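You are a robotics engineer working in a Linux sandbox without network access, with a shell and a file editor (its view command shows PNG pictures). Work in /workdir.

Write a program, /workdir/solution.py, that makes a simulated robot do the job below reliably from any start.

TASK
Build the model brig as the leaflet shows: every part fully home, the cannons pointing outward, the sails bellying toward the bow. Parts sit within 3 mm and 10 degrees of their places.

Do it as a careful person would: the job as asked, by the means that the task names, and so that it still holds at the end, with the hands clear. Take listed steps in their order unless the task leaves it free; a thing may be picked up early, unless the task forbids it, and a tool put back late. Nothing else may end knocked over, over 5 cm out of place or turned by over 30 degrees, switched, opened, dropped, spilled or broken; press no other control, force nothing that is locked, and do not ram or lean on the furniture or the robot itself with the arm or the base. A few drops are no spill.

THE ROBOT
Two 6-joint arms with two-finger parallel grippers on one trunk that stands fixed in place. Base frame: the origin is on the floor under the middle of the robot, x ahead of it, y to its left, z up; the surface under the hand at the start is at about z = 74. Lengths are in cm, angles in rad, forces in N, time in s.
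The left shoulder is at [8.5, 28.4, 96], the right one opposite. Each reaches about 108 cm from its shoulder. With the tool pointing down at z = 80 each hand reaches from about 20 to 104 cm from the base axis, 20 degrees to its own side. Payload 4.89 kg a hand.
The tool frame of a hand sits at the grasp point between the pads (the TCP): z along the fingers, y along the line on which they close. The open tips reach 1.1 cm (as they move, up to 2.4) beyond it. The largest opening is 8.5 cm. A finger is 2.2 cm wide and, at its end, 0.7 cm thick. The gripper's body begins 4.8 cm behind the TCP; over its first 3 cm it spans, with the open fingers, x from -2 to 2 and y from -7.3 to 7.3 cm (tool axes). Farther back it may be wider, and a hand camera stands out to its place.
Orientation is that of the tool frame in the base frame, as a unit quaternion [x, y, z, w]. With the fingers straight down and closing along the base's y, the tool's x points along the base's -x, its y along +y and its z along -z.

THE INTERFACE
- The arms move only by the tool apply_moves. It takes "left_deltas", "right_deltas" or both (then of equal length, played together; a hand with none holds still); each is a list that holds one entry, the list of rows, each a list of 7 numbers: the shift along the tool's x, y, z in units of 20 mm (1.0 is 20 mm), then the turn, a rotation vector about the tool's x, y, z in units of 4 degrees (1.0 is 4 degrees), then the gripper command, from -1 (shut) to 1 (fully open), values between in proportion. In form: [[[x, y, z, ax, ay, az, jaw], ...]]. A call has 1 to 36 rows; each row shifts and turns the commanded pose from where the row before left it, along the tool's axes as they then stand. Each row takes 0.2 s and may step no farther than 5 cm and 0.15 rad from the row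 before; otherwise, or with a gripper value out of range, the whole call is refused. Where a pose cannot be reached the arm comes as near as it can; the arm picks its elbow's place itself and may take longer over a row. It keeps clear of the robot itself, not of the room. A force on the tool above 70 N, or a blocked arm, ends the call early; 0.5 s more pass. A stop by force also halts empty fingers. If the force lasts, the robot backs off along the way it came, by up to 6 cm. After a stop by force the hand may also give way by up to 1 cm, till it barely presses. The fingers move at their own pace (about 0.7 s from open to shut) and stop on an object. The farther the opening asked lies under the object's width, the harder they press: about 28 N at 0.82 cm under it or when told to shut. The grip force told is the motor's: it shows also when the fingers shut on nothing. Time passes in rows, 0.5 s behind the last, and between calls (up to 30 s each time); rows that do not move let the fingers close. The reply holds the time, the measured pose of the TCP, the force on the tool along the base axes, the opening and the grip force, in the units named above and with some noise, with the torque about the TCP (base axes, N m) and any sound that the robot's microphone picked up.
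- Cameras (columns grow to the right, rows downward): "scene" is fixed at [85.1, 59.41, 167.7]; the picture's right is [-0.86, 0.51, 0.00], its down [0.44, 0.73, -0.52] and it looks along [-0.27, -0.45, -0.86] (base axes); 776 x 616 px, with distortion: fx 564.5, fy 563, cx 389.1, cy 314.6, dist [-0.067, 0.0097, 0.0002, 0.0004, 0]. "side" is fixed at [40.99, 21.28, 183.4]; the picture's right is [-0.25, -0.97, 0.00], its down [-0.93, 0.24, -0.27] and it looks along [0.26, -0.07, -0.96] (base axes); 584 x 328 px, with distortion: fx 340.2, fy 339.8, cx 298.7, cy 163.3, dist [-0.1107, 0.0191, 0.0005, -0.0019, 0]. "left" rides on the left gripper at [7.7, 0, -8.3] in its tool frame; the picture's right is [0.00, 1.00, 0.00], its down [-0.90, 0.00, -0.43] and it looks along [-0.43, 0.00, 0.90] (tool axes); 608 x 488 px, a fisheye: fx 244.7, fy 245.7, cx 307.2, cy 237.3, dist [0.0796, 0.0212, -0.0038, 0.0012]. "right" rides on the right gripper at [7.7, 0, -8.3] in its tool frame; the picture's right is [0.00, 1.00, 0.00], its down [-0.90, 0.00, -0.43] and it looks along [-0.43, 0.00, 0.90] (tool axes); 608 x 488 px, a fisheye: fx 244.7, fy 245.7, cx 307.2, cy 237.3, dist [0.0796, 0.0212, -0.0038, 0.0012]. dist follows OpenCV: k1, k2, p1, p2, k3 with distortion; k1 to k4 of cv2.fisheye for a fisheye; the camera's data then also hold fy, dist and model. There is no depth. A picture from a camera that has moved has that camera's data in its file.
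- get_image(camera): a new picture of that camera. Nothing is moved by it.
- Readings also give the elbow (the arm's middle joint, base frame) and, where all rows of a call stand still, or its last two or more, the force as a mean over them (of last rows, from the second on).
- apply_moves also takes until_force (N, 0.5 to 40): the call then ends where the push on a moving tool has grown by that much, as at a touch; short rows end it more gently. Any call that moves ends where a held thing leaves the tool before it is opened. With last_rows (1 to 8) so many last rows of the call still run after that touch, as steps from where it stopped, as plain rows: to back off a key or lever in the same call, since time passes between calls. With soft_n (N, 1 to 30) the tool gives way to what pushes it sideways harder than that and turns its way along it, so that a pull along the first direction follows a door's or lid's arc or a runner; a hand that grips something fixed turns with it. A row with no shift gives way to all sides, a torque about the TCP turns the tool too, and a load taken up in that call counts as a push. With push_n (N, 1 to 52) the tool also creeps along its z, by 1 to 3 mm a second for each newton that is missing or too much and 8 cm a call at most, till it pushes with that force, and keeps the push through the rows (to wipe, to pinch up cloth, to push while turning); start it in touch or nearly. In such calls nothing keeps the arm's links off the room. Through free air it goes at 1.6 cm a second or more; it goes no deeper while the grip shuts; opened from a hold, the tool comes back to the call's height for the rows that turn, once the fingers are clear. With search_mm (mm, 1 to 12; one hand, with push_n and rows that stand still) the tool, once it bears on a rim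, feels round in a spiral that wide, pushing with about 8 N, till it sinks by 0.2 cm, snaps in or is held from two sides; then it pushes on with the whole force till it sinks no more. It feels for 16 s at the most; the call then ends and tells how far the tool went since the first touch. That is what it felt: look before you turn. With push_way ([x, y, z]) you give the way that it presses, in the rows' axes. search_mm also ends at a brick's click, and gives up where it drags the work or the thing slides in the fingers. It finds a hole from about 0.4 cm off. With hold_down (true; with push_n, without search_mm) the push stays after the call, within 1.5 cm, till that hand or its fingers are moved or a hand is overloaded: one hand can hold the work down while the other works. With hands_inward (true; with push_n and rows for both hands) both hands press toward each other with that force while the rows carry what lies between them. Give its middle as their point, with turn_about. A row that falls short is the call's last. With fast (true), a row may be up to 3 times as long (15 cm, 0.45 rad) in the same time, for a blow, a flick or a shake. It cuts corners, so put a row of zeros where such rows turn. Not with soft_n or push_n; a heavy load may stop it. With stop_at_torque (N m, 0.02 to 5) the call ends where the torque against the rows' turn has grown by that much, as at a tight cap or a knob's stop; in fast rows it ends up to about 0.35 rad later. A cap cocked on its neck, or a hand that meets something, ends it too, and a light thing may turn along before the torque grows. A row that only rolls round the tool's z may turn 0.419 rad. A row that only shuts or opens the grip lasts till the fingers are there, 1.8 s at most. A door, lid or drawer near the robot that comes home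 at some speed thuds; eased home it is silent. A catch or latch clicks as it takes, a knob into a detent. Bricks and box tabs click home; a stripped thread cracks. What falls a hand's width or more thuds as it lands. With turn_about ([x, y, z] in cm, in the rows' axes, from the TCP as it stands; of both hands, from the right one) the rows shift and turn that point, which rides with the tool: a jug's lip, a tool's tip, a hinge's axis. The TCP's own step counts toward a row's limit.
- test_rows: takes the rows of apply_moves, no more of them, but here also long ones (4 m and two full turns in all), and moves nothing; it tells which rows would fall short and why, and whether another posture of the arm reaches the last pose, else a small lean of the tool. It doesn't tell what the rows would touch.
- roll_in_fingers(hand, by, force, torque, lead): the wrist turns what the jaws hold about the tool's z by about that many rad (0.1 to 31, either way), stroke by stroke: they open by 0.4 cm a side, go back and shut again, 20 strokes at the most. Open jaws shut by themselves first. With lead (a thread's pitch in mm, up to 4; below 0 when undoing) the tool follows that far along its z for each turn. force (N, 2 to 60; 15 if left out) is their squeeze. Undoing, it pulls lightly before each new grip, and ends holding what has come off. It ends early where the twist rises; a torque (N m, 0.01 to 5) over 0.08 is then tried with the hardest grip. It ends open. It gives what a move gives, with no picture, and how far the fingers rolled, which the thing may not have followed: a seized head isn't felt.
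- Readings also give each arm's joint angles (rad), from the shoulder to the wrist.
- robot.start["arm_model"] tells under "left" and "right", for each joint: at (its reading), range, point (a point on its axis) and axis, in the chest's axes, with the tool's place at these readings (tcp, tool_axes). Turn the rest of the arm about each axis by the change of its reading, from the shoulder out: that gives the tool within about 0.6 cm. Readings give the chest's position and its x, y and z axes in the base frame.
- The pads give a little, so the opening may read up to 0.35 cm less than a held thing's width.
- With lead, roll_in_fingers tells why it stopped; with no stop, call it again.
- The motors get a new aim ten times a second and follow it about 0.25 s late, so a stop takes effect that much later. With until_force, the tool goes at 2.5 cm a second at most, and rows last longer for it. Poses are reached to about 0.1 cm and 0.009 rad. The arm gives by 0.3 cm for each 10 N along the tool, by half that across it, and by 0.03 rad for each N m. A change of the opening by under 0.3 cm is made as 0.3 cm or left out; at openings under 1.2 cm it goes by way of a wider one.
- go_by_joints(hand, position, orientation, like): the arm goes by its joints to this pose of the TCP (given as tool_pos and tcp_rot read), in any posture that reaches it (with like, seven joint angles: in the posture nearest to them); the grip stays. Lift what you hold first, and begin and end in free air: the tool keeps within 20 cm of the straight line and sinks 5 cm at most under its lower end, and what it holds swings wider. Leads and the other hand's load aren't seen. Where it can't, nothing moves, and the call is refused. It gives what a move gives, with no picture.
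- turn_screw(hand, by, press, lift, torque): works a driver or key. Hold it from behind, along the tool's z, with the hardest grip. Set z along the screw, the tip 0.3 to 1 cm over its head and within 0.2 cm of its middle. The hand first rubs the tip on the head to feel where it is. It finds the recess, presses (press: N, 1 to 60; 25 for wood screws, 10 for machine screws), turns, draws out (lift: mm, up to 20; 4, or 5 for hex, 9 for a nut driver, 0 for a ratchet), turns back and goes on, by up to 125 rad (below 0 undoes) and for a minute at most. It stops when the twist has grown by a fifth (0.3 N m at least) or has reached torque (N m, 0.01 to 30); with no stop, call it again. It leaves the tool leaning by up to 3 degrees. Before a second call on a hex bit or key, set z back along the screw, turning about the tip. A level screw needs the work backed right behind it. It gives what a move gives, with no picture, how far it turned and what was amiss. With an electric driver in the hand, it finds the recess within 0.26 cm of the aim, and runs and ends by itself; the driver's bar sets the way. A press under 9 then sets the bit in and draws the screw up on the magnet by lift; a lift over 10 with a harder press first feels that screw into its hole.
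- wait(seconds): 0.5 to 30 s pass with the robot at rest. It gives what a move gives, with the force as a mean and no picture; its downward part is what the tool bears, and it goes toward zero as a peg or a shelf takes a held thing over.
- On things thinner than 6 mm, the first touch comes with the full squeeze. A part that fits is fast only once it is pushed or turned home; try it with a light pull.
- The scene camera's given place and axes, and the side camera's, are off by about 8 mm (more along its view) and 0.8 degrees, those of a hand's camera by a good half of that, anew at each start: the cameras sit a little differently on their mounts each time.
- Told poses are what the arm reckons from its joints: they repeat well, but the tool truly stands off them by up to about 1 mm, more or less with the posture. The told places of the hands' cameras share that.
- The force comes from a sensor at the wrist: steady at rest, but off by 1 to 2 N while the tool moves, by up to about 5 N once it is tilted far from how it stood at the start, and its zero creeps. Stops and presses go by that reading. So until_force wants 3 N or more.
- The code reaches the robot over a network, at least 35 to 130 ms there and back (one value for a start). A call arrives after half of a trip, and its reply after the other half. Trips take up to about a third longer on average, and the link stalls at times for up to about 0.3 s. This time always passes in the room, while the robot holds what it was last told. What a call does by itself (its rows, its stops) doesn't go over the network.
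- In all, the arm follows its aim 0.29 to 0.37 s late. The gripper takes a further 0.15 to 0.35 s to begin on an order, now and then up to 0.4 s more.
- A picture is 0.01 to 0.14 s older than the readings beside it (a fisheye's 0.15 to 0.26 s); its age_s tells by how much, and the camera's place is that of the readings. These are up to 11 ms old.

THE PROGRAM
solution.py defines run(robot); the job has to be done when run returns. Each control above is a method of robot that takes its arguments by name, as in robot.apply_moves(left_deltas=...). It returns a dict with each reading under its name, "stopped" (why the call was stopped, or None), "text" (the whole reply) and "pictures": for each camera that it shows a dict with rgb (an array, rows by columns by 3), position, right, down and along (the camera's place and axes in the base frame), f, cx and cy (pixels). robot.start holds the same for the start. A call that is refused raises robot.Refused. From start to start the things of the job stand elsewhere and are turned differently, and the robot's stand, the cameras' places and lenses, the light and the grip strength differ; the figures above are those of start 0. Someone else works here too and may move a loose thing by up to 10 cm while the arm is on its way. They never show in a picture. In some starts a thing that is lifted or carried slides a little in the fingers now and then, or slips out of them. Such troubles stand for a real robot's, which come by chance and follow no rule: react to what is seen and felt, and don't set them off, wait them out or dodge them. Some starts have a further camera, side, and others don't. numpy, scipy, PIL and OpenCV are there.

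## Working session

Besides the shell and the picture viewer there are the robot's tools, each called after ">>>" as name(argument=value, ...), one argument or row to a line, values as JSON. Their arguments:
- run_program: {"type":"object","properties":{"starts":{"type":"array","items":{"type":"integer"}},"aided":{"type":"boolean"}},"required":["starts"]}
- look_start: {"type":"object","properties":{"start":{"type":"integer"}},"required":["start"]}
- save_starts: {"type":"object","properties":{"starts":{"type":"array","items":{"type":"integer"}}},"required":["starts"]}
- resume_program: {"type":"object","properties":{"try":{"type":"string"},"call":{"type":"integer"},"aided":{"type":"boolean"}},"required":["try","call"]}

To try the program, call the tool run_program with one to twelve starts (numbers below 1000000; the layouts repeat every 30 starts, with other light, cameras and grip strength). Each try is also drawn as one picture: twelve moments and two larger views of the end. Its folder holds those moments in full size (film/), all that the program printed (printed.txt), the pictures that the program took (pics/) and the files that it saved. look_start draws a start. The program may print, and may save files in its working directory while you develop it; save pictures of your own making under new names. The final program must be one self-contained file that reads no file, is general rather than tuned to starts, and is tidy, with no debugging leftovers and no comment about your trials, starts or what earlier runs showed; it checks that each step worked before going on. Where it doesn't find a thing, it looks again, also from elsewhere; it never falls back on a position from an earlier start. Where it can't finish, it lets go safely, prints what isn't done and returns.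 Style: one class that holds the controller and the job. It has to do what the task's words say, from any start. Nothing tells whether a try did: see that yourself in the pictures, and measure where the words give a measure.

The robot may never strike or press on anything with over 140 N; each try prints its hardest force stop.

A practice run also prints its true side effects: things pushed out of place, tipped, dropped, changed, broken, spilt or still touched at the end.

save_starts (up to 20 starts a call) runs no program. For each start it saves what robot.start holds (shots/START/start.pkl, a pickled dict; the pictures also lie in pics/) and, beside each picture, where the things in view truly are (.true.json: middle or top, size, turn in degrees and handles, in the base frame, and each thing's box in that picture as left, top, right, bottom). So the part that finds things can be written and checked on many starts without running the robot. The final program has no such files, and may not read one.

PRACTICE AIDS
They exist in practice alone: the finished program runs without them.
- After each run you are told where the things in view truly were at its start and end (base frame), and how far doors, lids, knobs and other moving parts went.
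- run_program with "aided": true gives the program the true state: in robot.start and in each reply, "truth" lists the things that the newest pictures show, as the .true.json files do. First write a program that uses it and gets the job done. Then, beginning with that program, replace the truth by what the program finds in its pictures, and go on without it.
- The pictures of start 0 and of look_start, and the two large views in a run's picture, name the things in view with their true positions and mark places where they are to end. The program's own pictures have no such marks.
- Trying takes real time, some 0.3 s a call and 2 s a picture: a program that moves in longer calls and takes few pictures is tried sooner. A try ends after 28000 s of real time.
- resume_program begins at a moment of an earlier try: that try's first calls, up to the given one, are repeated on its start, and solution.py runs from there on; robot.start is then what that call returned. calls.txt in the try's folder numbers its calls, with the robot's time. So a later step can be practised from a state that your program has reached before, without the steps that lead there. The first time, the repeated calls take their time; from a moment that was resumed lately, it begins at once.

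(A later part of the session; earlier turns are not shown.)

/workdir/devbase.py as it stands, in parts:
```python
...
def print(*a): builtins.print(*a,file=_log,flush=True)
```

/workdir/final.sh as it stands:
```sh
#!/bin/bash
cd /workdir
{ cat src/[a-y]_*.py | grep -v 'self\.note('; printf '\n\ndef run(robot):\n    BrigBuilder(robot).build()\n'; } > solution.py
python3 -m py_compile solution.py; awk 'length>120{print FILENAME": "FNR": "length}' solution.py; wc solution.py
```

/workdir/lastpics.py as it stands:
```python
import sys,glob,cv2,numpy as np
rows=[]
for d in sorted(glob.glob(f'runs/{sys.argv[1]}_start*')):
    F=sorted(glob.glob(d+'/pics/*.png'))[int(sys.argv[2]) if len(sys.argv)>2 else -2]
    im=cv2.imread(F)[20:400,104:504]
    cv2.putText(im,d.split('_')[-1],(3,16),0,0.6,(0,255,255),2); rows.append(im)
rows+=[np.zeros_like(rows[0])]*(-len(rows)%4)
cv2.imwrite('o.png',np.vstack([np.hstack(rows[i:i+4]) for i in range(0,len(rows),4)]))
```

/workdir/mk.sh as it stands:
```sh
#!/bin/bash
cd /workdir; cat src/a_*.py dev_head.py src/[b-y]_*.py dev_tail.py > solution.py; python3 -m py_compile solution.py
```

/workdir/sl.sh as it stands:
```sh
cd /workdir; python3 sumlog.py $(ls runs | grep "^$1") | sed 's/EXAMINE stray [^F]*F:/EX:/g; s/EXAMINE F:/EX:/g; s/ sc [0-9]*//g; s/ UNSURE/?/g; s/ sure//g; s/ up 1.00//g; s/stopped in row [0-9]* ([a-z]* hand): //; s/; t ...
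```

```bash
cd /workdir && bash sl.sh 040 260; grep -h "^ship\|REFIND" runs/040_*/log.txt; python3 lastpics.py 040 -2
```

```text
## 040_start1055
t135 cannon S l c0.6 w1.6: A0.58 FAILED cannon EX:cannon [49.68 10.95 74.83] sh 0.47
t160 cannon S r c0.6 w1.6: A0.54 L0.34[0 0 -3][-0.11 -0.07 -0.02] turn [-0.03 -11.33 -0.23] R226/0.91 t0.25 s0.26 L0.41 p15:0.24 L0.42 p30:0.23 H4.8 P0.08
t256 cannon R l c2.8 w4.1: A0.55 SET_DOWN L0.62 EX:cannon [50.58 3.06 74.84] sh 0.57
t302 cannon S r c0.7 w1.6: A0.62 L0.51 R266/0.94 t0.98 s0.39 L0.38 p15:0.38 L0.50 R240/0.94 t0.98 s0.37 L0.47 p15:0.36 L0.48 p30:0.34 H5.0 P0.05
t431 deck house S r c0.4 w4.2: A0.61 L0.60[0 1 0][-0.02 -0.09 0.52] turn [-0.22 0.28 0.29] R62/0.83 t-0.08 L0.70 p15:-0.08 H5.8 P0.09 SWEEP RESCAN stray None None RESCAN stray None None RESCAN stray None None RESCAN stray None None SWEEP F:topmast [47.74 -47.2
t628 helm R r c4.6 w2.9: A0.63 SET_DOWN L0.24 EX:helm [50.65 3.63 74.85] sh 0.59
t831 wide sail S l c0.6 w1.64: A0.75 L0.60 S0.55 t-0.09 L0.63 p15:-0.09 H2.5 EX:topmast [47.78 -47.37 74.8] sh 0.64?
t984 narrow sail S l c0.6 w1.44: A0.71 L0.59[0 1 0][-0.1 -0.05 0.25] turn [0.28 1.48 0.74] S0.69 t-0.20 L0.70 p15:-0.21 H2.2
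end t 1104 cpu 145.33
## 040_start1056
t215 cannon R l c1.8 w1.6: A0.52 SET_DOWN L0.37 EX:cannon [60.55 -5.86 74.8] sh 0.53
t304 boat S l c2.5 w2.2: A0.79 FAILED boat EX:boat [65.87 4.2 74.8] sh 0.68
t330 boat R r c2.7 w2.2: A0.78 SET_DOWN L0.79 EX:boat [60.5 10.5 74.77] sh 0.75
t382 boat S r c0.2 w2.2: A0.75 L0.58 R171/0.89 t-0.02 L0.57 p15:-0.02 H3.9 P-0.11 EX:deck house [53.81 -19.82 74.73] sh 0.69?
t641 wide sail S l c0.7 w1.64: A0.63 L0.59 S0.52 t-0.05 L0.61 p15:-0.08 H1.6 EX:topmast [85.94 -44.55 74.79] sh 0.64?
end t 928 cpu 106.412
## 040_start1057
t225 cannon R l c2.8 w4.1: A0.53 SET_DOWN L0.65 EX:cannon [55.5 14.65 74.84] sh 0.64
t296 boat R r c2.8 w5.9: A0.76 SET_DOWN L0.65 EX:boat [60.01 -22.9 74.81] sh 0.74
t383 deck house S l c0.4 w4.2: A0.69 STOP[206]the held thing left the tool; the commanded pose  SOUND heard thud SET_DOWN RESCAN F:deck house [60.35 -1.8 74.76] sh 0.64 FAILED deck house
t618 wide sail S l c0.6 w1.64: A0.69 L0.63 S0.63 t-0.02 L0.69 p15:-0.03 H2.2 EX:topmast [49.52 -28.92 74.78] sh 0.55?
t664 topmast S r c0.1 w0.6: A0.50 L0.42[0 6 0][-0.06 0.01 1.8] turn [0.08 -0.07 -0.13] S0.56 t-0.14 L0.54 p15:-0.13 H4.4
t780 narrow sail S l c0.6 w1.44: A0.72 L0.64 S0.71 t-0.08 L0.65 p15:-0.09 H2.5 EX:pennant [50.9 -38.72 74.78] sh 0.51? EX:pennant [69.72 -38.63 74.78] sh 0.52?
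end t 932 cpu 112.676
## 040_start1058
t111 cannon S l c0.6 w1.6: A0.51 STOP[67]the held thing left the tool; the commanded pose  SOUND heard thud SET_DOWN RESCAN GONE ['cannon [60.58 20.98 74.79] [-0. 0. 123.1] sh 0.44'] stray 26/0.51 25/0.50 F:cannon [60.98 27.72 75.62] up -0.00 sh 0.50? F:cannon
t260 cannon R l c2.8 w2.37: A0.54 SET_DOWN L0.51 EX:cannon [62.49 -10.27 75.6] up -0.02 sh 0.49?
t302 cannon R l c5.1 w4.1: A0.56 FAILED cannon EX:cannon [60.93 19.27 76.42] up -0.61 sh 0.53?
t335 cannon R l c5.1 w4.1: A0.56 SET_DOWN L0.42 EX:cannon [55.41 27.11 74.83] sh 0.49
t379 cannon S l c0.6 w1.6: A0.55 L0.53 R254/0.92 t0.05 L0.41 p15:0.05 H3.9 P0.04 PUSH_FREE cannon [60.93 19.27 76.42] [129.4 -63.5 63.6] up -0.61 sh 0.53 PUSHED_FREE True [58.53 23.4 76.56] [129.4 -63.5 63.6] EX:cannon [57.99 24.5 75.66] up -0.04 sh 0.57?
t451 cannon R l c2.8 w4.1: A0.59 SET_DOWN L0.54 EX:cannon [56.5 21.25 75.59] up -0.01 sh 0.51?
t493 cannon R r c5.1 w4.1: A0.64 SET_DOWN L0.46 EX:cannon [55.56 21.16 74.84] sh 0.62
t885 topmast S l c0.2 w0.6: A0.60 L0.43 S0.54 t0.36 s0.32 L0.47 p15:0.33 L0.52 p30:0.30 H3.4
end t 1144 cpu 153.371
## 040_start1059
t238 cannon R r c3.1 w4.1: A0.57 SET_DOWN L0.44 EX:cannon [69.9 -21.92 74.82] sh 0.45
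t325 boat S l c0.3 w2.2: A0.74 L0.62 R125/0.90 t0.04 L0.62 p15:-0.02 H4.1 P-0.14 EX:deck house [58.48 -9.88 74.76] sh 0.62?
t577 wide sail S l c0.7 w1.64: A0.67 L0.49[0 1 0][-0.01 -0.03 0.25] turn [0.15 4.24 0.21] S0.46 t-0.08 L0.70 p15:-0.09 H2.0 EX:topmast [90.32 -33.97 74.79] sh 0.55? EX:topmast [88.84 -43.85 74.78] sh 0.62?
t744 narrow sail S l c0.8 w1.44: A0.67 L0.62 S0.62 t-0.08 L0.67 p15:-0.09 H2.0 EX:pennant [74.78 -43.01 74.79] sh 0.41?
end t 880 cpu 116.799
## 040_start1060
t239 cannon S l c1.2 w1.6: A0.53 L0.48 R156/0.90 t0.64 s0.21 L0.45 p15:0.20 L0.33 p30:0.04 H3.9 P0.03
t290 boat S l c0.1 w2.2: A0.79 L0.66 R115/0.90 t-0.04 L0.70 p15:-0.02 H3.6 P-0.08 EX:deck house [40.33 -1.06 74.76] sh 0.65?
t337 deck house S l c0.4 w4.2: A0.55 L0.72 R85/0.90 t-0.06 L0.72 p15:-0.06 H5.1 P0.04 EX:helm [38.55 -7.36 74.83] sh 0.47?
t707 narrow sail S l c0.6 w1.44: A0.70 L0.58 S0.68 t-0.12 L0.60 p15:-0.15 H2.1 EX:pennant [39.95 -14.98 74.76] sh 0.52? EX:pennant [71.64 -19.75 74.76] sh 0.55?
end t 849 cpu 105.387
## 040_start1061
t277 boat S l c0.1 w2.2: A0.78 L0.70 R117/0.92 t-0.01 L0.76 p15:-0.00 H4.0 P-0.04 EX:deck house [46.71 0.41 74.79] sh 0.69?
t689 narrow sail S l c0.6 w1.44: A0.69 L0.66 S0.71 t-0.08 L0.62 p15:-0.09 H2.0 EX:pennant [54.68 -32.66 74.8] sh 0.49?
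end t 837 cpu 91.969
## 040_start1062
t220 cannon S l c1.1 w1.6: A0.20 FAILED cannon EX:cannon [82.95 35.88 74.5] up 0.94 sh 0.57?
t337 deck house S l c0.4 w4.2: A0.62 L0.69 R74/0.78 t-0.01 L0.71 p15:-0.01 H5.2 P0.02 EX:helm [48.74 4.01 74.83] sh 0.43?
t700 narrow sail S l c0.6 w1.44: A0.65 L0.52 S0.64 t-0.03 L0.55 p15:-0.03 H2.2 EX:pennant [50.94 -21.66 74.78] sh 0.44? EX:pennant [51.05 -31.78 74.78] sh 0.37?
end t 851 cpu 108.102
## 040_start1063
t187 cannon R l c2.9 w4.1: A0.62 SET_DOWN L0.65 EX:cannon [60.56 8.63 74.84] sh 0.56
t270 cannon R l c2.5 w1.6: A0.61 SET_DOWN L0.71 EX:cannon [60.57 14.52 74.85] sh 0.65
t310 cannon S l c0.7 w1.6: A0.71 L0.56 R238/0.93 t0.54 s0.10 L0.38 p15:0.06 H5.3 P-0.01
t396 deck house S l c0.4 w4.2: A0.66 L0.76 R77/0.92 t-0.05 L0.82 p15:-0.06 H6.1 P0.05 EX:helm [73. -39.23 74.82] sh 0.38?
end t 884 cpu 103.078
## 040_start1064
t129 cannon S l c0.6 w1.6: A0.70 L0.63 R312/0.95 t0.70 s0.13 L0.61 p15:0.13 L0.56 p30:-0.13 H4.7 P0.09
t254 boat S l c0.1 w2.2: A0.82 L0.74 R130/0.88 t0.01 L0.66[0 -1 0][0.03 -0.01 -0.38] turn [0.09 -0.09 0.08] p15:0.07 H4.4 P-0.02
t289 deck house S l c0.4 w4.2: A0.60 L0.78 R81/0.91 t-0.05 L0.76 p15:-0.07 H5.7 P0.05 EX:helm [48.44 -4.52 74.84] sh 0.53?
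t488 wide sail S l c0.6 w1.64: A0.72 L0.60 S0.59 t-0.05 L0.79 p15:-0.10 H1.8 EX:topmast [49.93 -21.45 74.8] sh 0.70?
t644 narrow sail S l c0.6 w1.44: A0.70 L0.66 S0.76 t-0.09 L0.77 p15:-0.08 H1.7 EX:pennant [82.6 -22.38 74.7] up -0.00 sh 0.62?
t730 pennant R r c1.2 w1.4: A0.48 SET_DOWN L0.41 EX:pennant [54.72 -6.77 75.44] up 0.02 sh 0.56?
t773 pennant R r c3.3 w1.4: A0.53 SET_DOWN L0.50 EX:pennant [55.71 -7.36 74.78] sh 0.52
end t 874 cpu 111.412
```

```bash
cd /workdir && rm -rf old/src15 && cp -r src old/src15 && printf 'DROP=0.55; WHEN=(0.0,0.5)\n' > dev_head.py && ./mk.sh && df -h . | tail -1
```

```text
/dev/vda        252G   14G   68G  18% /
```

View /workdir/o.png

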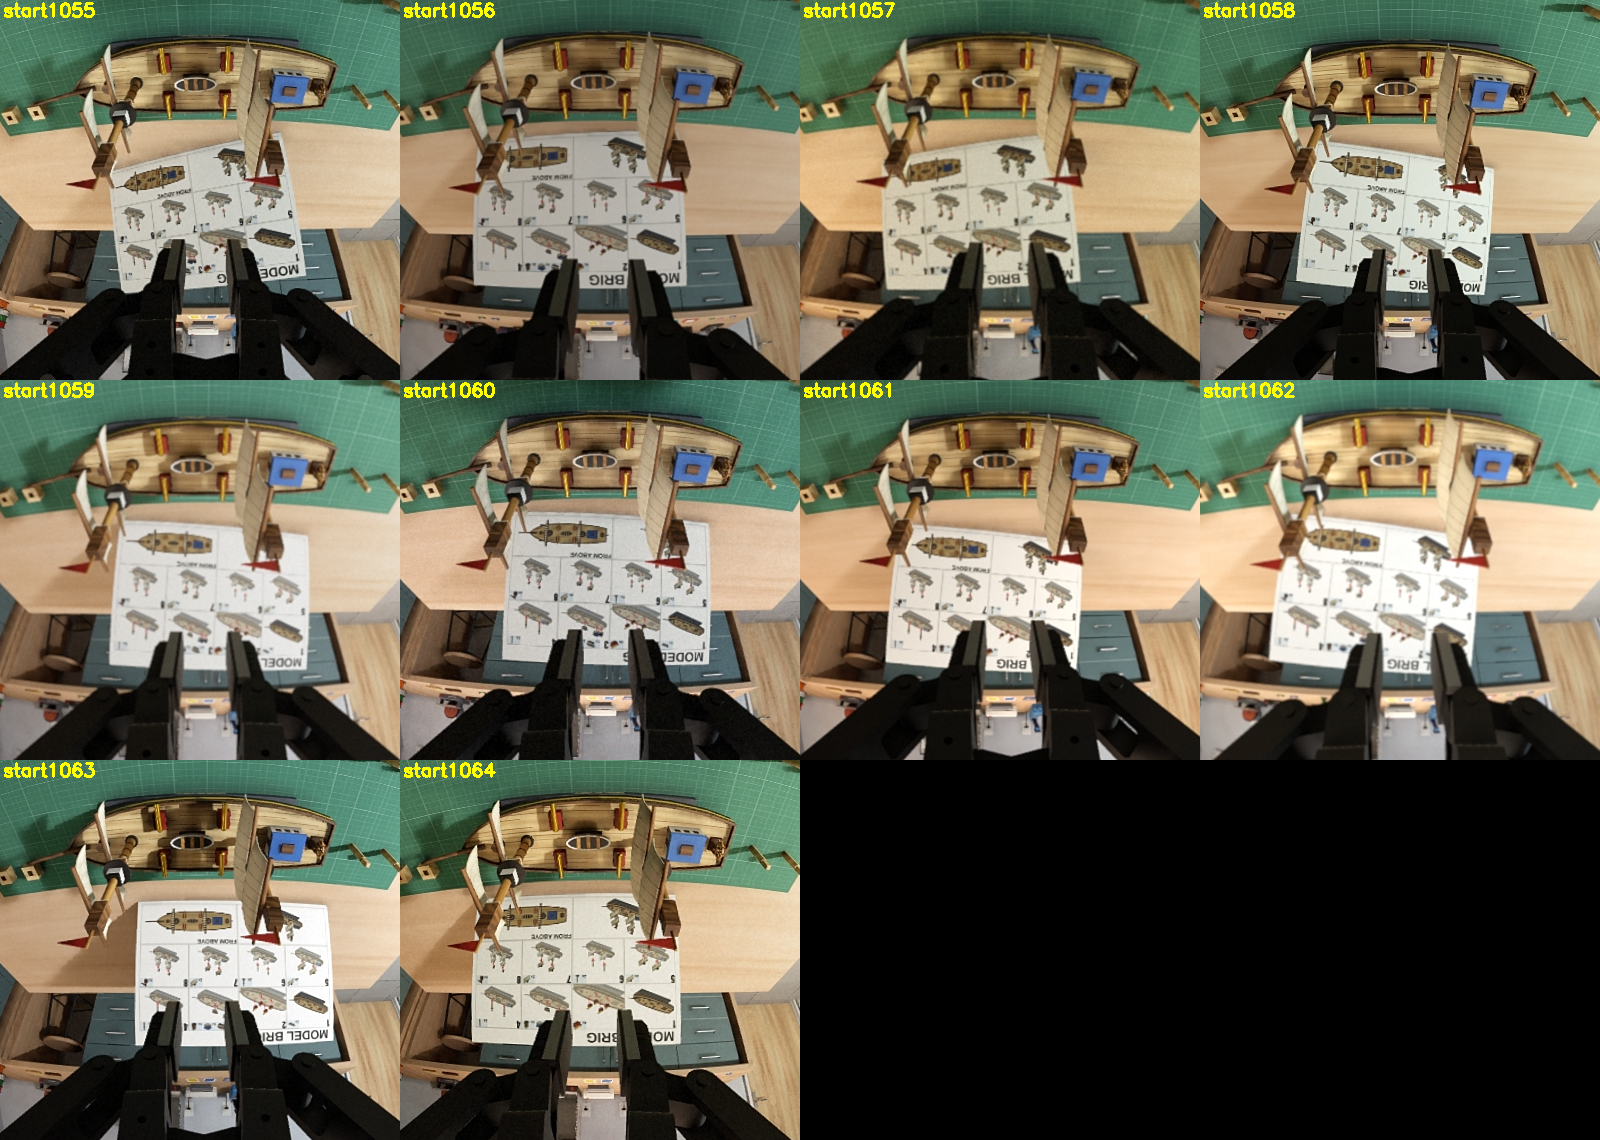

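>>> run_program(
  starts=[1065,1066,1067,1068,1069,1070],
)

```text
start 1065: the program ran to its end; ended at 1252 s after 590 calls; force stops 0; side effects: none; picture: runs/041_start1065/film.png
truly, at the start (base frame, cm): ship cannon middle [60.4, 0.5, 76.1], turned 90.0 degrees; ship cannon middle [69.9, 46.0, 74.8], turned -113.0 degrees; ship cannon middle [66.4, 6.4, 76.1], turned 44.0 degrees; ship cannon middle [60.7, 4.4, 76.1], turned -81.0 degrees; deck house middle [57.3, -18.6, 76.7], turned -142.0 degrees; ship boat middle [61.4, -5.2, 76.0], turned -128.0 degrees; ship helm middle [55.0, -5.0, 76.8], turned -106.0 degrees; thick mast middle [81.0, -32.0, 80.9], turned -90.0 degrees; wide sail middle [78.0, 36.2, 78.9], turned -90.0 degrees; topmast middle [64.5, -28.2, 79.5], turned -144.0 degrees; narrow sail middle [62.0, 36.2, 79.1], turned -90.0 degrees; pennant middle [75.3, -43.7, 76.8], turned -4.0 degrees; thick mast middle [81.0, -39.0, 80.9], turned -90.0 degrees; wide sail middle [78.0, 28.7, 78.9], turned -90.0 degrees; topmast middle [68.2, -34.7, 79.5], turned -114.0 degrees; narrow sail middle [62.0, 28.7, 79.1], turned -90.0 degrees
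truly, at the end (base frame, cm): ship cannon middle [78.7, 4.5, 82.9], turned 90.0 degrees; ship cannon middle [71.3, -3.9, 82.9], turned -90.0 degrees; ship cannon middle [78.7, -3.9, 82.9], turned 90.0 degrees; ship cannon middle [71.3, 4.5, 82.9], turned -90.0 degrees; deck house middle [75.0, 13.4, 83.5], turned -90.0 degrees; ship boat middle [75.0, 0.3, 82.8], turned -90.0 degrees; ship helm middle [75.0, 18.4, 83.6], turned -90.0 degrees; thick mast middle [75.0, 8.3, 86.1], turned -90.0 degrees; wide sail middle [75.0, 7.5, 88.0], turned -90.0 degrees; topmast middle [75.1, -8.5, 95.6], turned 180.0 degrees; narrow sail middle [75.1, -9.4, 96.4], turned -90.0 degrees; pennant middle [75.0, -9.9, 101.0], turned -90.0 degrees; thick mast middle [75.0, -8.5, 86.1], turned 0.0 degrees; wide sail middle [75.0, -9.3, 88.0], turned -90.0 degrees; topmast middle [75.0, 8.2, 95.6], turned -90.0 degrees; narrow sail middle [75.0, 7.4, 96.4], turned -90.0 degrees
The brig is built.

start 1066: the program ran to its end; ended at 1084 s after 547 calls; force stops 0; side effects: none; picture: runs/041_start1066/film.png
truly, at the start (base frame, cm): ship cannon middle [60.4, 14.6, 76.1], turned 152.0 degrees; ship cannon middle [62.2, 25.2, 76.1], turned -65.0 degrees; ship cannon middle [65.7, 15.0, 76.1], turned -88.0 degrees; ship cannon middle [68.9, 9.4, 76.1], turned -33.0 degrees; deck house middle [61.4, -1.5, 76.7], turned -105.0 degrees; ship boat middle [69.4, 2.0, 76.0], turned -90.0 degrees; ship helm middle [68.9, -16.8, 76.8], turned 150.0 degrees; thick mast middle [86.0, -27.0, 80.9], turned -90.0 degrees; wide sail middle [83.0, 41.2, 78.9], turned -90.0 degrees; topmast middle [91.7, -33.8, 79.5], turned -94.0 degrees; narrow sail middle [67.0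, 41.2, 79.1], turned -90.0 degrees; pennant middle [73.8, -26.5, 76.8], turned 4.0 degrees; thick mast middle [86.0, -34.0, 80.9], turned -90.0 degrees; wide sail middle [83.0, 33.7, 78.9], turned -90.0 degrees; topmast middle [64.8, -34.9, 79.5], turned 135.0 degrees; narrow sail middle [67.0, 33.7, 79.1], turned -90.0 degrees
truly, at the end (base frame, cm): ship cannon middle [83.7, 9.6, 82.9], turned 90.0 degrees; ship cannon middle [76.3, 9.5, 82.9], turned -91.0 degrees; ship cannon middle [76.4, 1.0, 82.9], turned -90.0 degrees; ship cannon middle [83.7, 1.0, 82.9], turned 91.0 degrees; deck house middle [80.0, 18.3, 83.5], turned 90.0 degrees; ship boat middle [80.1, 5.3, 82.8], turned 90.0 degrees; ship helm middle [80.0, 23.4, 83.6], turned -90.0 degrees; thick mast middle [80.0, 13.3, 86.1], turned -90.0 degrees; wide sail middle [80.0, -4.3, 88.0], turned -90.0 degrees; topmast middle [80.0, 13.2, 95.6], turned -90.0 degrees; narrow sail middle [80.0, 12.4, 96.4], turned -90.0 degrees; pennant middle [80.1, 11.8, 101.0], turned -89.0 degrees; thick mast middle [80.0, -3.5, 86.1], turned -90.0 degrees; wide sail middle [80.0, 12.4, 88.0], turned -90.0 degrees; topmast middle [80.1, -3.5, 95.6], turned -180.0 degrees; narrow sail middle [80.1, -4.4, 96.4], turned -90.0 degrees
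The brig is built.

start 1067: the program ran to its end; ended at 1318 s after 625 calls; force stops 0; side effects: none; picture: runs/041_start1067/film.png
truly, at the start (base frame, cm): ship cannon middle [46.0, 7.4, 74.8], turned -172.0 degrees; ship cannon middle [50.7, 29.2, 76.1], turned 65.0 degrees; ship cannon middle [58.4, 26.3, 76.1], turned -87.0 degrees; ship cannon middle [58.7, 19.9, 76.1], turned 14.0 degrees; deck house middle [60.3, -0.4, 76.7], turned 3.0 degrees; ship boat middle [56.1, 8.3, 76.0], turned -106.0 degrees; ship helm middle [54.2, 1.3, 76.8], turned 66.0 degrees; thick mast middle [76.0, -17.0, 80.9], turned -90.0 degrees; wide sail middle [73.0, 51.2, 78.9], turned -90.0 degrees; topmast middle [55.0, -27.9, 79.5], turned -78.0 degrees; narrow sail middle [57.0, 51.2, 79.1], turned -90.0 degrees; pennant middle [60.9, -14.6, 76.8], turned 151.0 degrees; thick mast middle [76.0, -24.0, 80.9], turned -90.0 degrees; wide sail middle [73.0, 43.7, 78.9], turned -90.0 degrees; topmast middle [49.3, -17.4, 79.5], turned -178.0 degrees; narrow sail middle [57.0, 43.7, 79.1], turned -90.0 degrees
truly, at the end (base frame, cm): ship cannon middle [73.7, 19.5, 82.9], turned 90.0 degrees; ship cannon middle [73.7, 11.0, 82.9], turned 91.0 degrees; ship cannon middle [66.3, 19.5, 82.9], turned -91.0 degrees; ship cannon middle [66.3, 11.0, 82.9], turned -91.0 degrees; deck house middle [70.0, 28.3, 83.5], turned 90.0 degrees; ship boat middle [70.0, 15.3, 82.8], turned -90.0 degrees; ship helm middle [70.0, 33.4, 83.6], turned 90.0 degrees; thick mast middle [70.0, 6.5, 86.1], turned 180.0 degrees; wide sail middle [70.0, 22.4, 88.0], turned -90.0 degrees; topmast middle [70.0, 6.4, 95.6], turned -90.0 degrees; narrow sail middle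 [70.0, 5.6, 96.4], turned -90.0 degrees; pennant middle [70.0, 5.0, 101.0], turned -90.0 degrees; thick mast middle [70.0, 23.3, 86.1], turned 0.0 degrees; wide sail middle [70.0, 5.6, 88.0], turned -90.0 degrees; topmast middle [70.0, 23.2, 95.6], turned -90.0 degrees; narrow sail middle [70.1, 22.3, 96.4], turned -90.0 degrees
The brig is built.

start 1068: the program ran to its end; ended at 862 s after 428 calls; force stops 0; side effects: none; picture: runs/041_start1068/film.png
truly, at the start (base frame, cm): ship cannon middle [48.9, 8.5, 76.1], turned -23.0 degrees; ship cannon middle [59.0, 14.2, 76.1], turned -45.0 degrees; ship cannon middle [61.2, 7.1, 76.1], turned 90.0 degrees; ship cannon middle [55.7, 4.4, 76.1], turned -81.0 degrees; deck house middle [49.8, -6.4, 76.7], turned 78.0 degrees; ship boat middle [57.6, -1.5, 76.0], turned -87.0 degrees; ship helm middle [61.1, -11.1, 76.8], turned 138.0 degrees; thick mast middle [76.0, -32.0, 80.9], turned -90.0 degrees; wide sail middle [73.0, 36.2, 78.9], turned -90.0 degrees; topmast middle [69.1, -29.8, 79.5], turned -37.0 degrees; narrow sail middle [57.0, 36.2, 79.1], turned -90.0 degrees; pennant middle [58.6, -42.3, 76.8], turned -36.0 degrees; thick mast middle [76.0, -39.0, 80.9], turned -90.0 degrees; wide sail middle [73.0, 28.7, 78.9], turned -90.0 degrees; topmast middle [69.4, -38.1, 79.5], turned 115.0 degrees; narrow sail middle [57.0, 28.7, 79.1], turned -90.0 degrees
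truly, at the end (base frame, cm): ship cannon middle [66.3, -3.9, 82.9], turned -90.0 degrees; ship cannon middle [73.7, -4.0, 82.9], turned 91.0 degrees; ship cannon middle [73.7, 4.5, 82.9], turned 91.0 degrees; ship cannon middle [66.3, 4.5, 82.9], turned -90.0 degrees; deck house middle [70.0, 13.3, 83.5], turned 90.0 degrees; ship boat middle [70.0, 0.3, 82.8], turned -90.0 degrees; ship helm middle [70.0, 18.5, 83.6], turned 90.0 degrees; thick mast middle [70.0, -8.5, 86.1], turned -90.0 degrees; wide sail middle [70.1, -9.3, 88.0], turned -90.0 degrees; topmast middle [70.1, -8.6, 95.6], turned 0.0 degrees; narrow sail middle [70.1, 7.4, 96.4], turned -90.0 degrees; pennant middle [70.1, -10.0, 101.0], turned -90.0 degrees; thick mast middle [70.0, 8.3, 86.1], turned -90.0 degrees; wide sail middle [70.1, 7.4, 88.0], turned -90.0 degrees; topmast middle [70.1, 8.3, 95.6], turned 90.0 degrees; narrow sail middle [70.1, -9.4, 96.4], turned -90.0 degrees
The brig is built.

start 1069: the program ran to its end; ended at 1114 s after 516 calls; force stops 0; side effects: none; picture: runs/041_start1069/film.png
truly, at the start (base frame, cm): ship cannon middle [42.8, 37.7, 76.1], turned -162.0 degrees; ship cannon middle [53.9, -6.0, 76.1], turned 179.0 degrees; ship cannon middle [51.0, 18.1, 76.1], turned -76.0 degrees; ship cannon middle [53.8, 13.7, 76.1], turned 59.0 degrees; deck house middle [47.6, -2.9, 76.7], turned -153.0 degrees; ship boat middle [51.5, 6.5, 76.0], turned -84.0 degrees; ship helm middle [45.0, -10.8, 76.8], turned -135.0 degrees; thick mast middle [71.0, -22.0, 80.9], turned -90.0 degrees; wide sail middle [68.0, 46.2, 78.9], turned -90.0 degrees; topmast middle [64.7, -19.0, 79.5], turned 163.0 degrees; narrow sail middle [52.0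, 46.2, 79.1], turned -90.0 degrees; pennant middle [57.7, -23.0, 76.8], turned 117.0 degrees; thick mast middle [71.0, -29.0, 80.9], turned -90.0 degrees; wide sail middle [68.0, 38.7, 78.9], turned -90.0 degrees; topmast middle [59.2, -31.8, 79.5], turned 57.0 degrees; narrow sail middle [52.0, 38.7, 79.1], turned -90.0 degrees
truly, at the end (base frame, cm): ship cannon middle [68.7, 14.5, 82.9], turned 90.0 degrees; ship cannon middle [61.3, 14.6, 82.9], turned -90.0 degrees; ship cannon middle [61.3, 6.1, 82.9], turned -90.0 degrees; ship cannon middle [68.7, 6.0, 82.9], turned 90.0 degrees; deck house middle [65.0, 23.3, 83.5], turned 90.0 degrees; ship boat middle [65.0, 10.3, 82.8], turned 90.0 degrees; ship helm middle [65.0, 28.5, 83.6], turned -90.0 degrees; thick mast middle [65.0, 18.3, 86.1], turned -91.0 degrees; wide sail middle [65.0, 0.6, 88.0], turned -90.0 degrees; topmast middle [65.0, 18.3, 95.5], turned -180.0 degrees; narrow sail middle [65.0, 17.4, 96.4], turned -90.0 degrees; pennant middle [65.0, 16.9, 101.0], turned -90.0 degrees; thick mast middle [65.0, 1.5, 86.1], turned -90.0 degrees; wide sail middle [65.0, 17.4, 88.0], turned -95.0 degrees; topmast middle [65.0, 1.5, 95.6], turned 0.0 degrees; narrow sail middle [65.1, 0.6, 96.4], turned -90.0 degrees
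The brig is built.

start 1070: the program ran to its end; ended at 1323 s after 671 calls; force stops 0; side effects: none; picture: runs/041_start1070/film.png
truly, at the start (base frame, cm): ship cannon middle [51.6, 57.1, 76.1], turned 45.0 degrees; ship cannon middle [43.6, 44.1, 76.1], turned -3.0 degrees; ship cannon middle [56.1, 22.5, 76.1], turned -93.0 degrees; ship cannon middle [51.0, 17.9, 76.1], turned -134.0 degrees; deck house middle [45.2, 8.7, 76.7], turned 69.0 degrees; ship boat middle [54.7, 10.0, 76.0], turned 147.0 degrees; ship helm middle [45.3, -5.5, 76.8], turned -113.0 degrees; thick mast middle [71.0, -17.0, 80.9], turned -90.0 degrees; wide sail middle [68.0, 51.2, 78.9], turned -90.0 degrees; topmast middle [66.2, -16.3, 79.5], turned 37.0 degrees; narrow sail middle [52.0, 51.2, 79.1], turned -90.0 degrees; pennant middle [44.6, -23.4, 76.8], turned 179.0 degrees; thick mast middle [71.0, -24.0, 80.9], turned -90.0 degrees; wide sail middle [68.0, 43.7, 78.9], turned -90.0 degrees; topmast middle [83.7, -9.3, 75.0], turned 94.0 degrees; narrow sail middle [52.0, 43.7, 79.1], turned -90.0 degrees
truly, at the end (base frame, cm): ship cannon middle [68.7, 10.9, 82.9], turned 90.0 degrees; ship cannon middle [68.7, 19.5, 82.9], turned 89.0 degrees; ship cannon middle [61.3, 19.5, 82.9], turned -91.0 degrees; ship cannon middle [61.3, 11.0, 82.9], turned -90.0 degrees; deck house middle [65.0, 28.2, 83.5], turned 89.0 degrees; ship boat middle [65.0, 15.2, 82.8], turned 90.0 degrees; ship helm middle [65.0, 33.4, 83.6], turned -90.0 degrees; thick mast middle [65.0, 23.2, 86.1], turned -90.0 degrees; wide sail middle [65.0, 22.4, 88.0], turned -90.0 degrees; topmast middle [65.0, 6.4, 95.6], turned 90.0 degrees; narrow sail middle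 [65.0, 5.5, 96.4], turned -90.0 degrees; pennant middle [65.1, 21.8, 101.0], turned -90.0 degrees; thick mast middle [64.9, 6.5, 86.1], turned 180.0 degrees; wide sail middle [64.9, 5.6, 88.0], turned -90.0 degrees; topmast middle [65.0, 23.2, 95.6], turned 0.0 degrees; narrow sail middle [65.0, 22.4, 96.4], turned -90.0 degrees
The brig is built.
```

```bash
cd /workdir && for d in runs/041_*; do echo "## $d"; grep -h "DROPPING\|STEP FAILED\|PUSH_FREE\|NO ROUTE\|^ship\|Traceback" $d/log.txt | cut -c1-140; done; cat dev_head.py; diff -r old/src15 src && echo same
```

```text
## runs/041_start1065
DROPPING deck house rel hull [-13.26 -20.34   5.68]
DROPPING helm rel hull [-13.46  -6.54   0.22]
DROPPING mast rel hull [  6.01 -40.43   7.47]
DROPPING wide sail rel hull [ 3.   35.22 20.8 ]
DROPPING topmast rel hull [ -6.84 -36.39   9.85]
DROPPING narrow sail rel hull [-13.77  27.02   8.29]
## runs/041_start1066
DROPPING deck house rel hull [-7.44  0.33  5.65]
DROPPING mast rel hull [  6.02 -40.84   1.44]
DROPPING pennant rel hull [ -5.92 -27.9   21.74]
## runs/041_start1067
DROPPING cannon rel hull [-10.77   9.74   5.73]
DROPPING deck house rel hull [ -8.89 -14.61   5.65]
DROPPING helm rel hull [-13.25 -15.25   5.67]
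DROPPING mast rel hull [  5.36 -37.2   10.37]
ship [-0.1  0.1] 0.42 [-0.09  0.1 ] 0.42 [-0.09  0.1 ] 0.41 [-0.09  0.1 ] 0.41 [-0.1  -0.15] 0.28
DROPPING narrow sail rel hull [-13.11  27.91   8.5 ]
DROPPING pennant rel hull [ -6.39 -27.34  21.73]
## runs/041_start1068
DROPPING deck house rel hull [-11.31  -5.22   5.65]
DROPPING topmast rel hull [ -0.68 -39.68   6.9 ]
## runs/041_start1069
DROPPING boat rel hull [-13.48  -5.14   5.61]
DROPPING helm rel hull [-11.19 -15.88   5.72]
DROPPING wide sail rel hull [ 3.04 27.96  8.08]
NO ROUTE left [65.02 20.2  96.04] [ 90.8  90.7 -52.4]
DROPPING topmast rel hull [ -5.15 -40.01   9.99]
DROPPING narrow sail rel hull [-13.02  27.91   8.5 ]
## runs/041_start1070
DROPPING cannon rel hull [-8.09  5.87  5.73]
DROPPING boat rel hull [-7.03 -4.88  5.69]
DROPPING deck house rel hull [-13.29  -7.75   5.73]
DROPPING helm rel hull [ -9.8  -12.22   5.59]
DROPPING mast rel hull [  6.1  -40.73   1.45]
DROPPING topmast rel hull [  1.31 -32.76   9.83]
DROPPING narrow sail rel hull [-12.93  28.14  25.36]
DROPPING pennant rel hull [-12.02 -31.88  11.67]
DROP=0.55; WHEN=(0.0,0.5)
same
```

```bash
cd /workdir && : > dev_head.py && ./final.sh && cp solution.py old/final15.py && python3 - <<'E'
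import ast,re,collections
src=open('solution.py').read(); t=ast.parse(src)
names=collections.Counter(re.findall(r'[A-Za-z_][A-Za-z_0-9]*',src))
defs=[n.name for n in ast.walk(t) if isinstance(n,(ast.FunctionDef,ast.ClassDef))]
print('unused defs',[d for d in defs if names[d]<2])
tops=[x.id for n in t.body if isinstance(n,ast.Assign) for tg in n.targets for x in ast.walk(tg) if isinstance(x,ast.Name)]
print('unused consts',[d for d in tops if names[d]<2])
imps=[(a.asname or a.name) for n in t.body if isinstance(n,(ast.Import,ast.ImportFrom)) for a in n.names]
print('imports',[(i,names[i]) for i in imps])
print('classes',[n.name for n in ast.walk(t) if isinstance(n,ast.ClassDef)])
for f in ast.walk(t):
    if isinstance(f,ast.FunctionDef):
        st={x.id for x in ast.walk(f) if isinstance(x,ast.Name) and isinstance(x.ctx,ast.Store)}|{a.arg for a in f.args.args}
        ld={x.id for x in ast.walk(f) if isinstance(x,ast.Name) and isinstance(x.ctx,ast.Load)}
        u=st-ld-{'_','self'}
        if u: print('unused in',f.name,u)
E
grep -n "open(\|print(\|truth\|pickle\|imwrite\|sleep\|note\|DROP" solution.py; sed -n 1,30p solution.py; grep -n "#" solution.py | cut -c1-150
```

```text
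  1994  13062 104450 solution.py
unused defs ['__init__']
unused consts []
imports [('contextlib', 2), ('functools', 6), ('itertools', 19), ('Record', 22), ('cv2', 16), ('np', 341), ('ConvexHull', 3), ('KDTree', 3), ('Rotation', 6)]
classes ['BrigBuilder']
752:        return np.where(over_mat(mat, points, -0.6), BACKDROPS['mat'], BACKDROPS['table'] * on_table)
760:BACKDROPS = {name: 0 if name == 'print' else i + 1 for i, name in enumerate(PAINTS)}
796:        odds = [evidence_table()[evidence_rows(BACKDROPS[name], colours), shape.skin_paint]
834:        mask = cv2.fillConvexPoly(np.zeros_like(chart.rows, np.uint8), contour, BACKDROPS[paint] + 1)
1984:            print('The robot refused a move:', refusal)
1990:        print('Not fitted: ' + ', '.join(undone) if undone else 'The brig is built.')
"""Builds the model brig of the leaflet with a two-armed robot.

Every part has a shape model. The hand cameras find the parts by fitting these models to their
pictures, a planner picks the hand and the grip that suit both the part and its seat, and the
part is eased into the seat by touch. Lengths are in cm, poses are 4 x 4 matrices.
"""
import contextlib
import functools
import itertools
from types import SimpleNamespace as Record

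import cv2
import numpy as np
from scipy.spatial import ConvexHull, KDTree
from scipy.spatial.transform import Rotation

cv2.setNumThreads(1)
X, Y, Z = np.eye(3)
HANDS = ('left', 'right')


# ---------------------------------------------------------------------------------- poses

def norm(v):
    return np.sqrt((v * v).sum(-1))


def unit(v):
    return v / (norm(v)[..., None] + 1e-12)

22:# ---------------------------------------------------------------------------------- poses
78:# --------------------------------------------------------------------------------- shapes
80:# For each paint: how far its hue scatters, and its colour from deep shade to full light.
219:# -------------------------------------------------------------------------------- the kit
224:# The deck's pockets in the hull's frame (x to the bow): middle and size.
382:# ------------------------------------------------------------------------------- the arms
499:# ------------------------------------------------------------------------------- pictures
558:# ------------------------------------------------------------------------ fitting by edges
669:# ------------------------------------------------------------------ hull, mat and leaflet
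757:# -------------------------------------------------------------------------- finding parts
759:# A cell of a chart has for its backdrop 0 (not known) or the number of a paint; some paints come mixed with others.
1128:# -------------------------------------------------------------------------------- the job
1151:    # ---- the robot
1187:    # ---- what is in the way
1242:    # ---- getting about
1336:    # ---- finding things
1522:    # ---- choosing a grip
1689:        # The hand can bring a fallen sail to the aft mast only, so the fore mast is rigged first.
1697:    # ---- handling a part
1936:    # ---- the build
```

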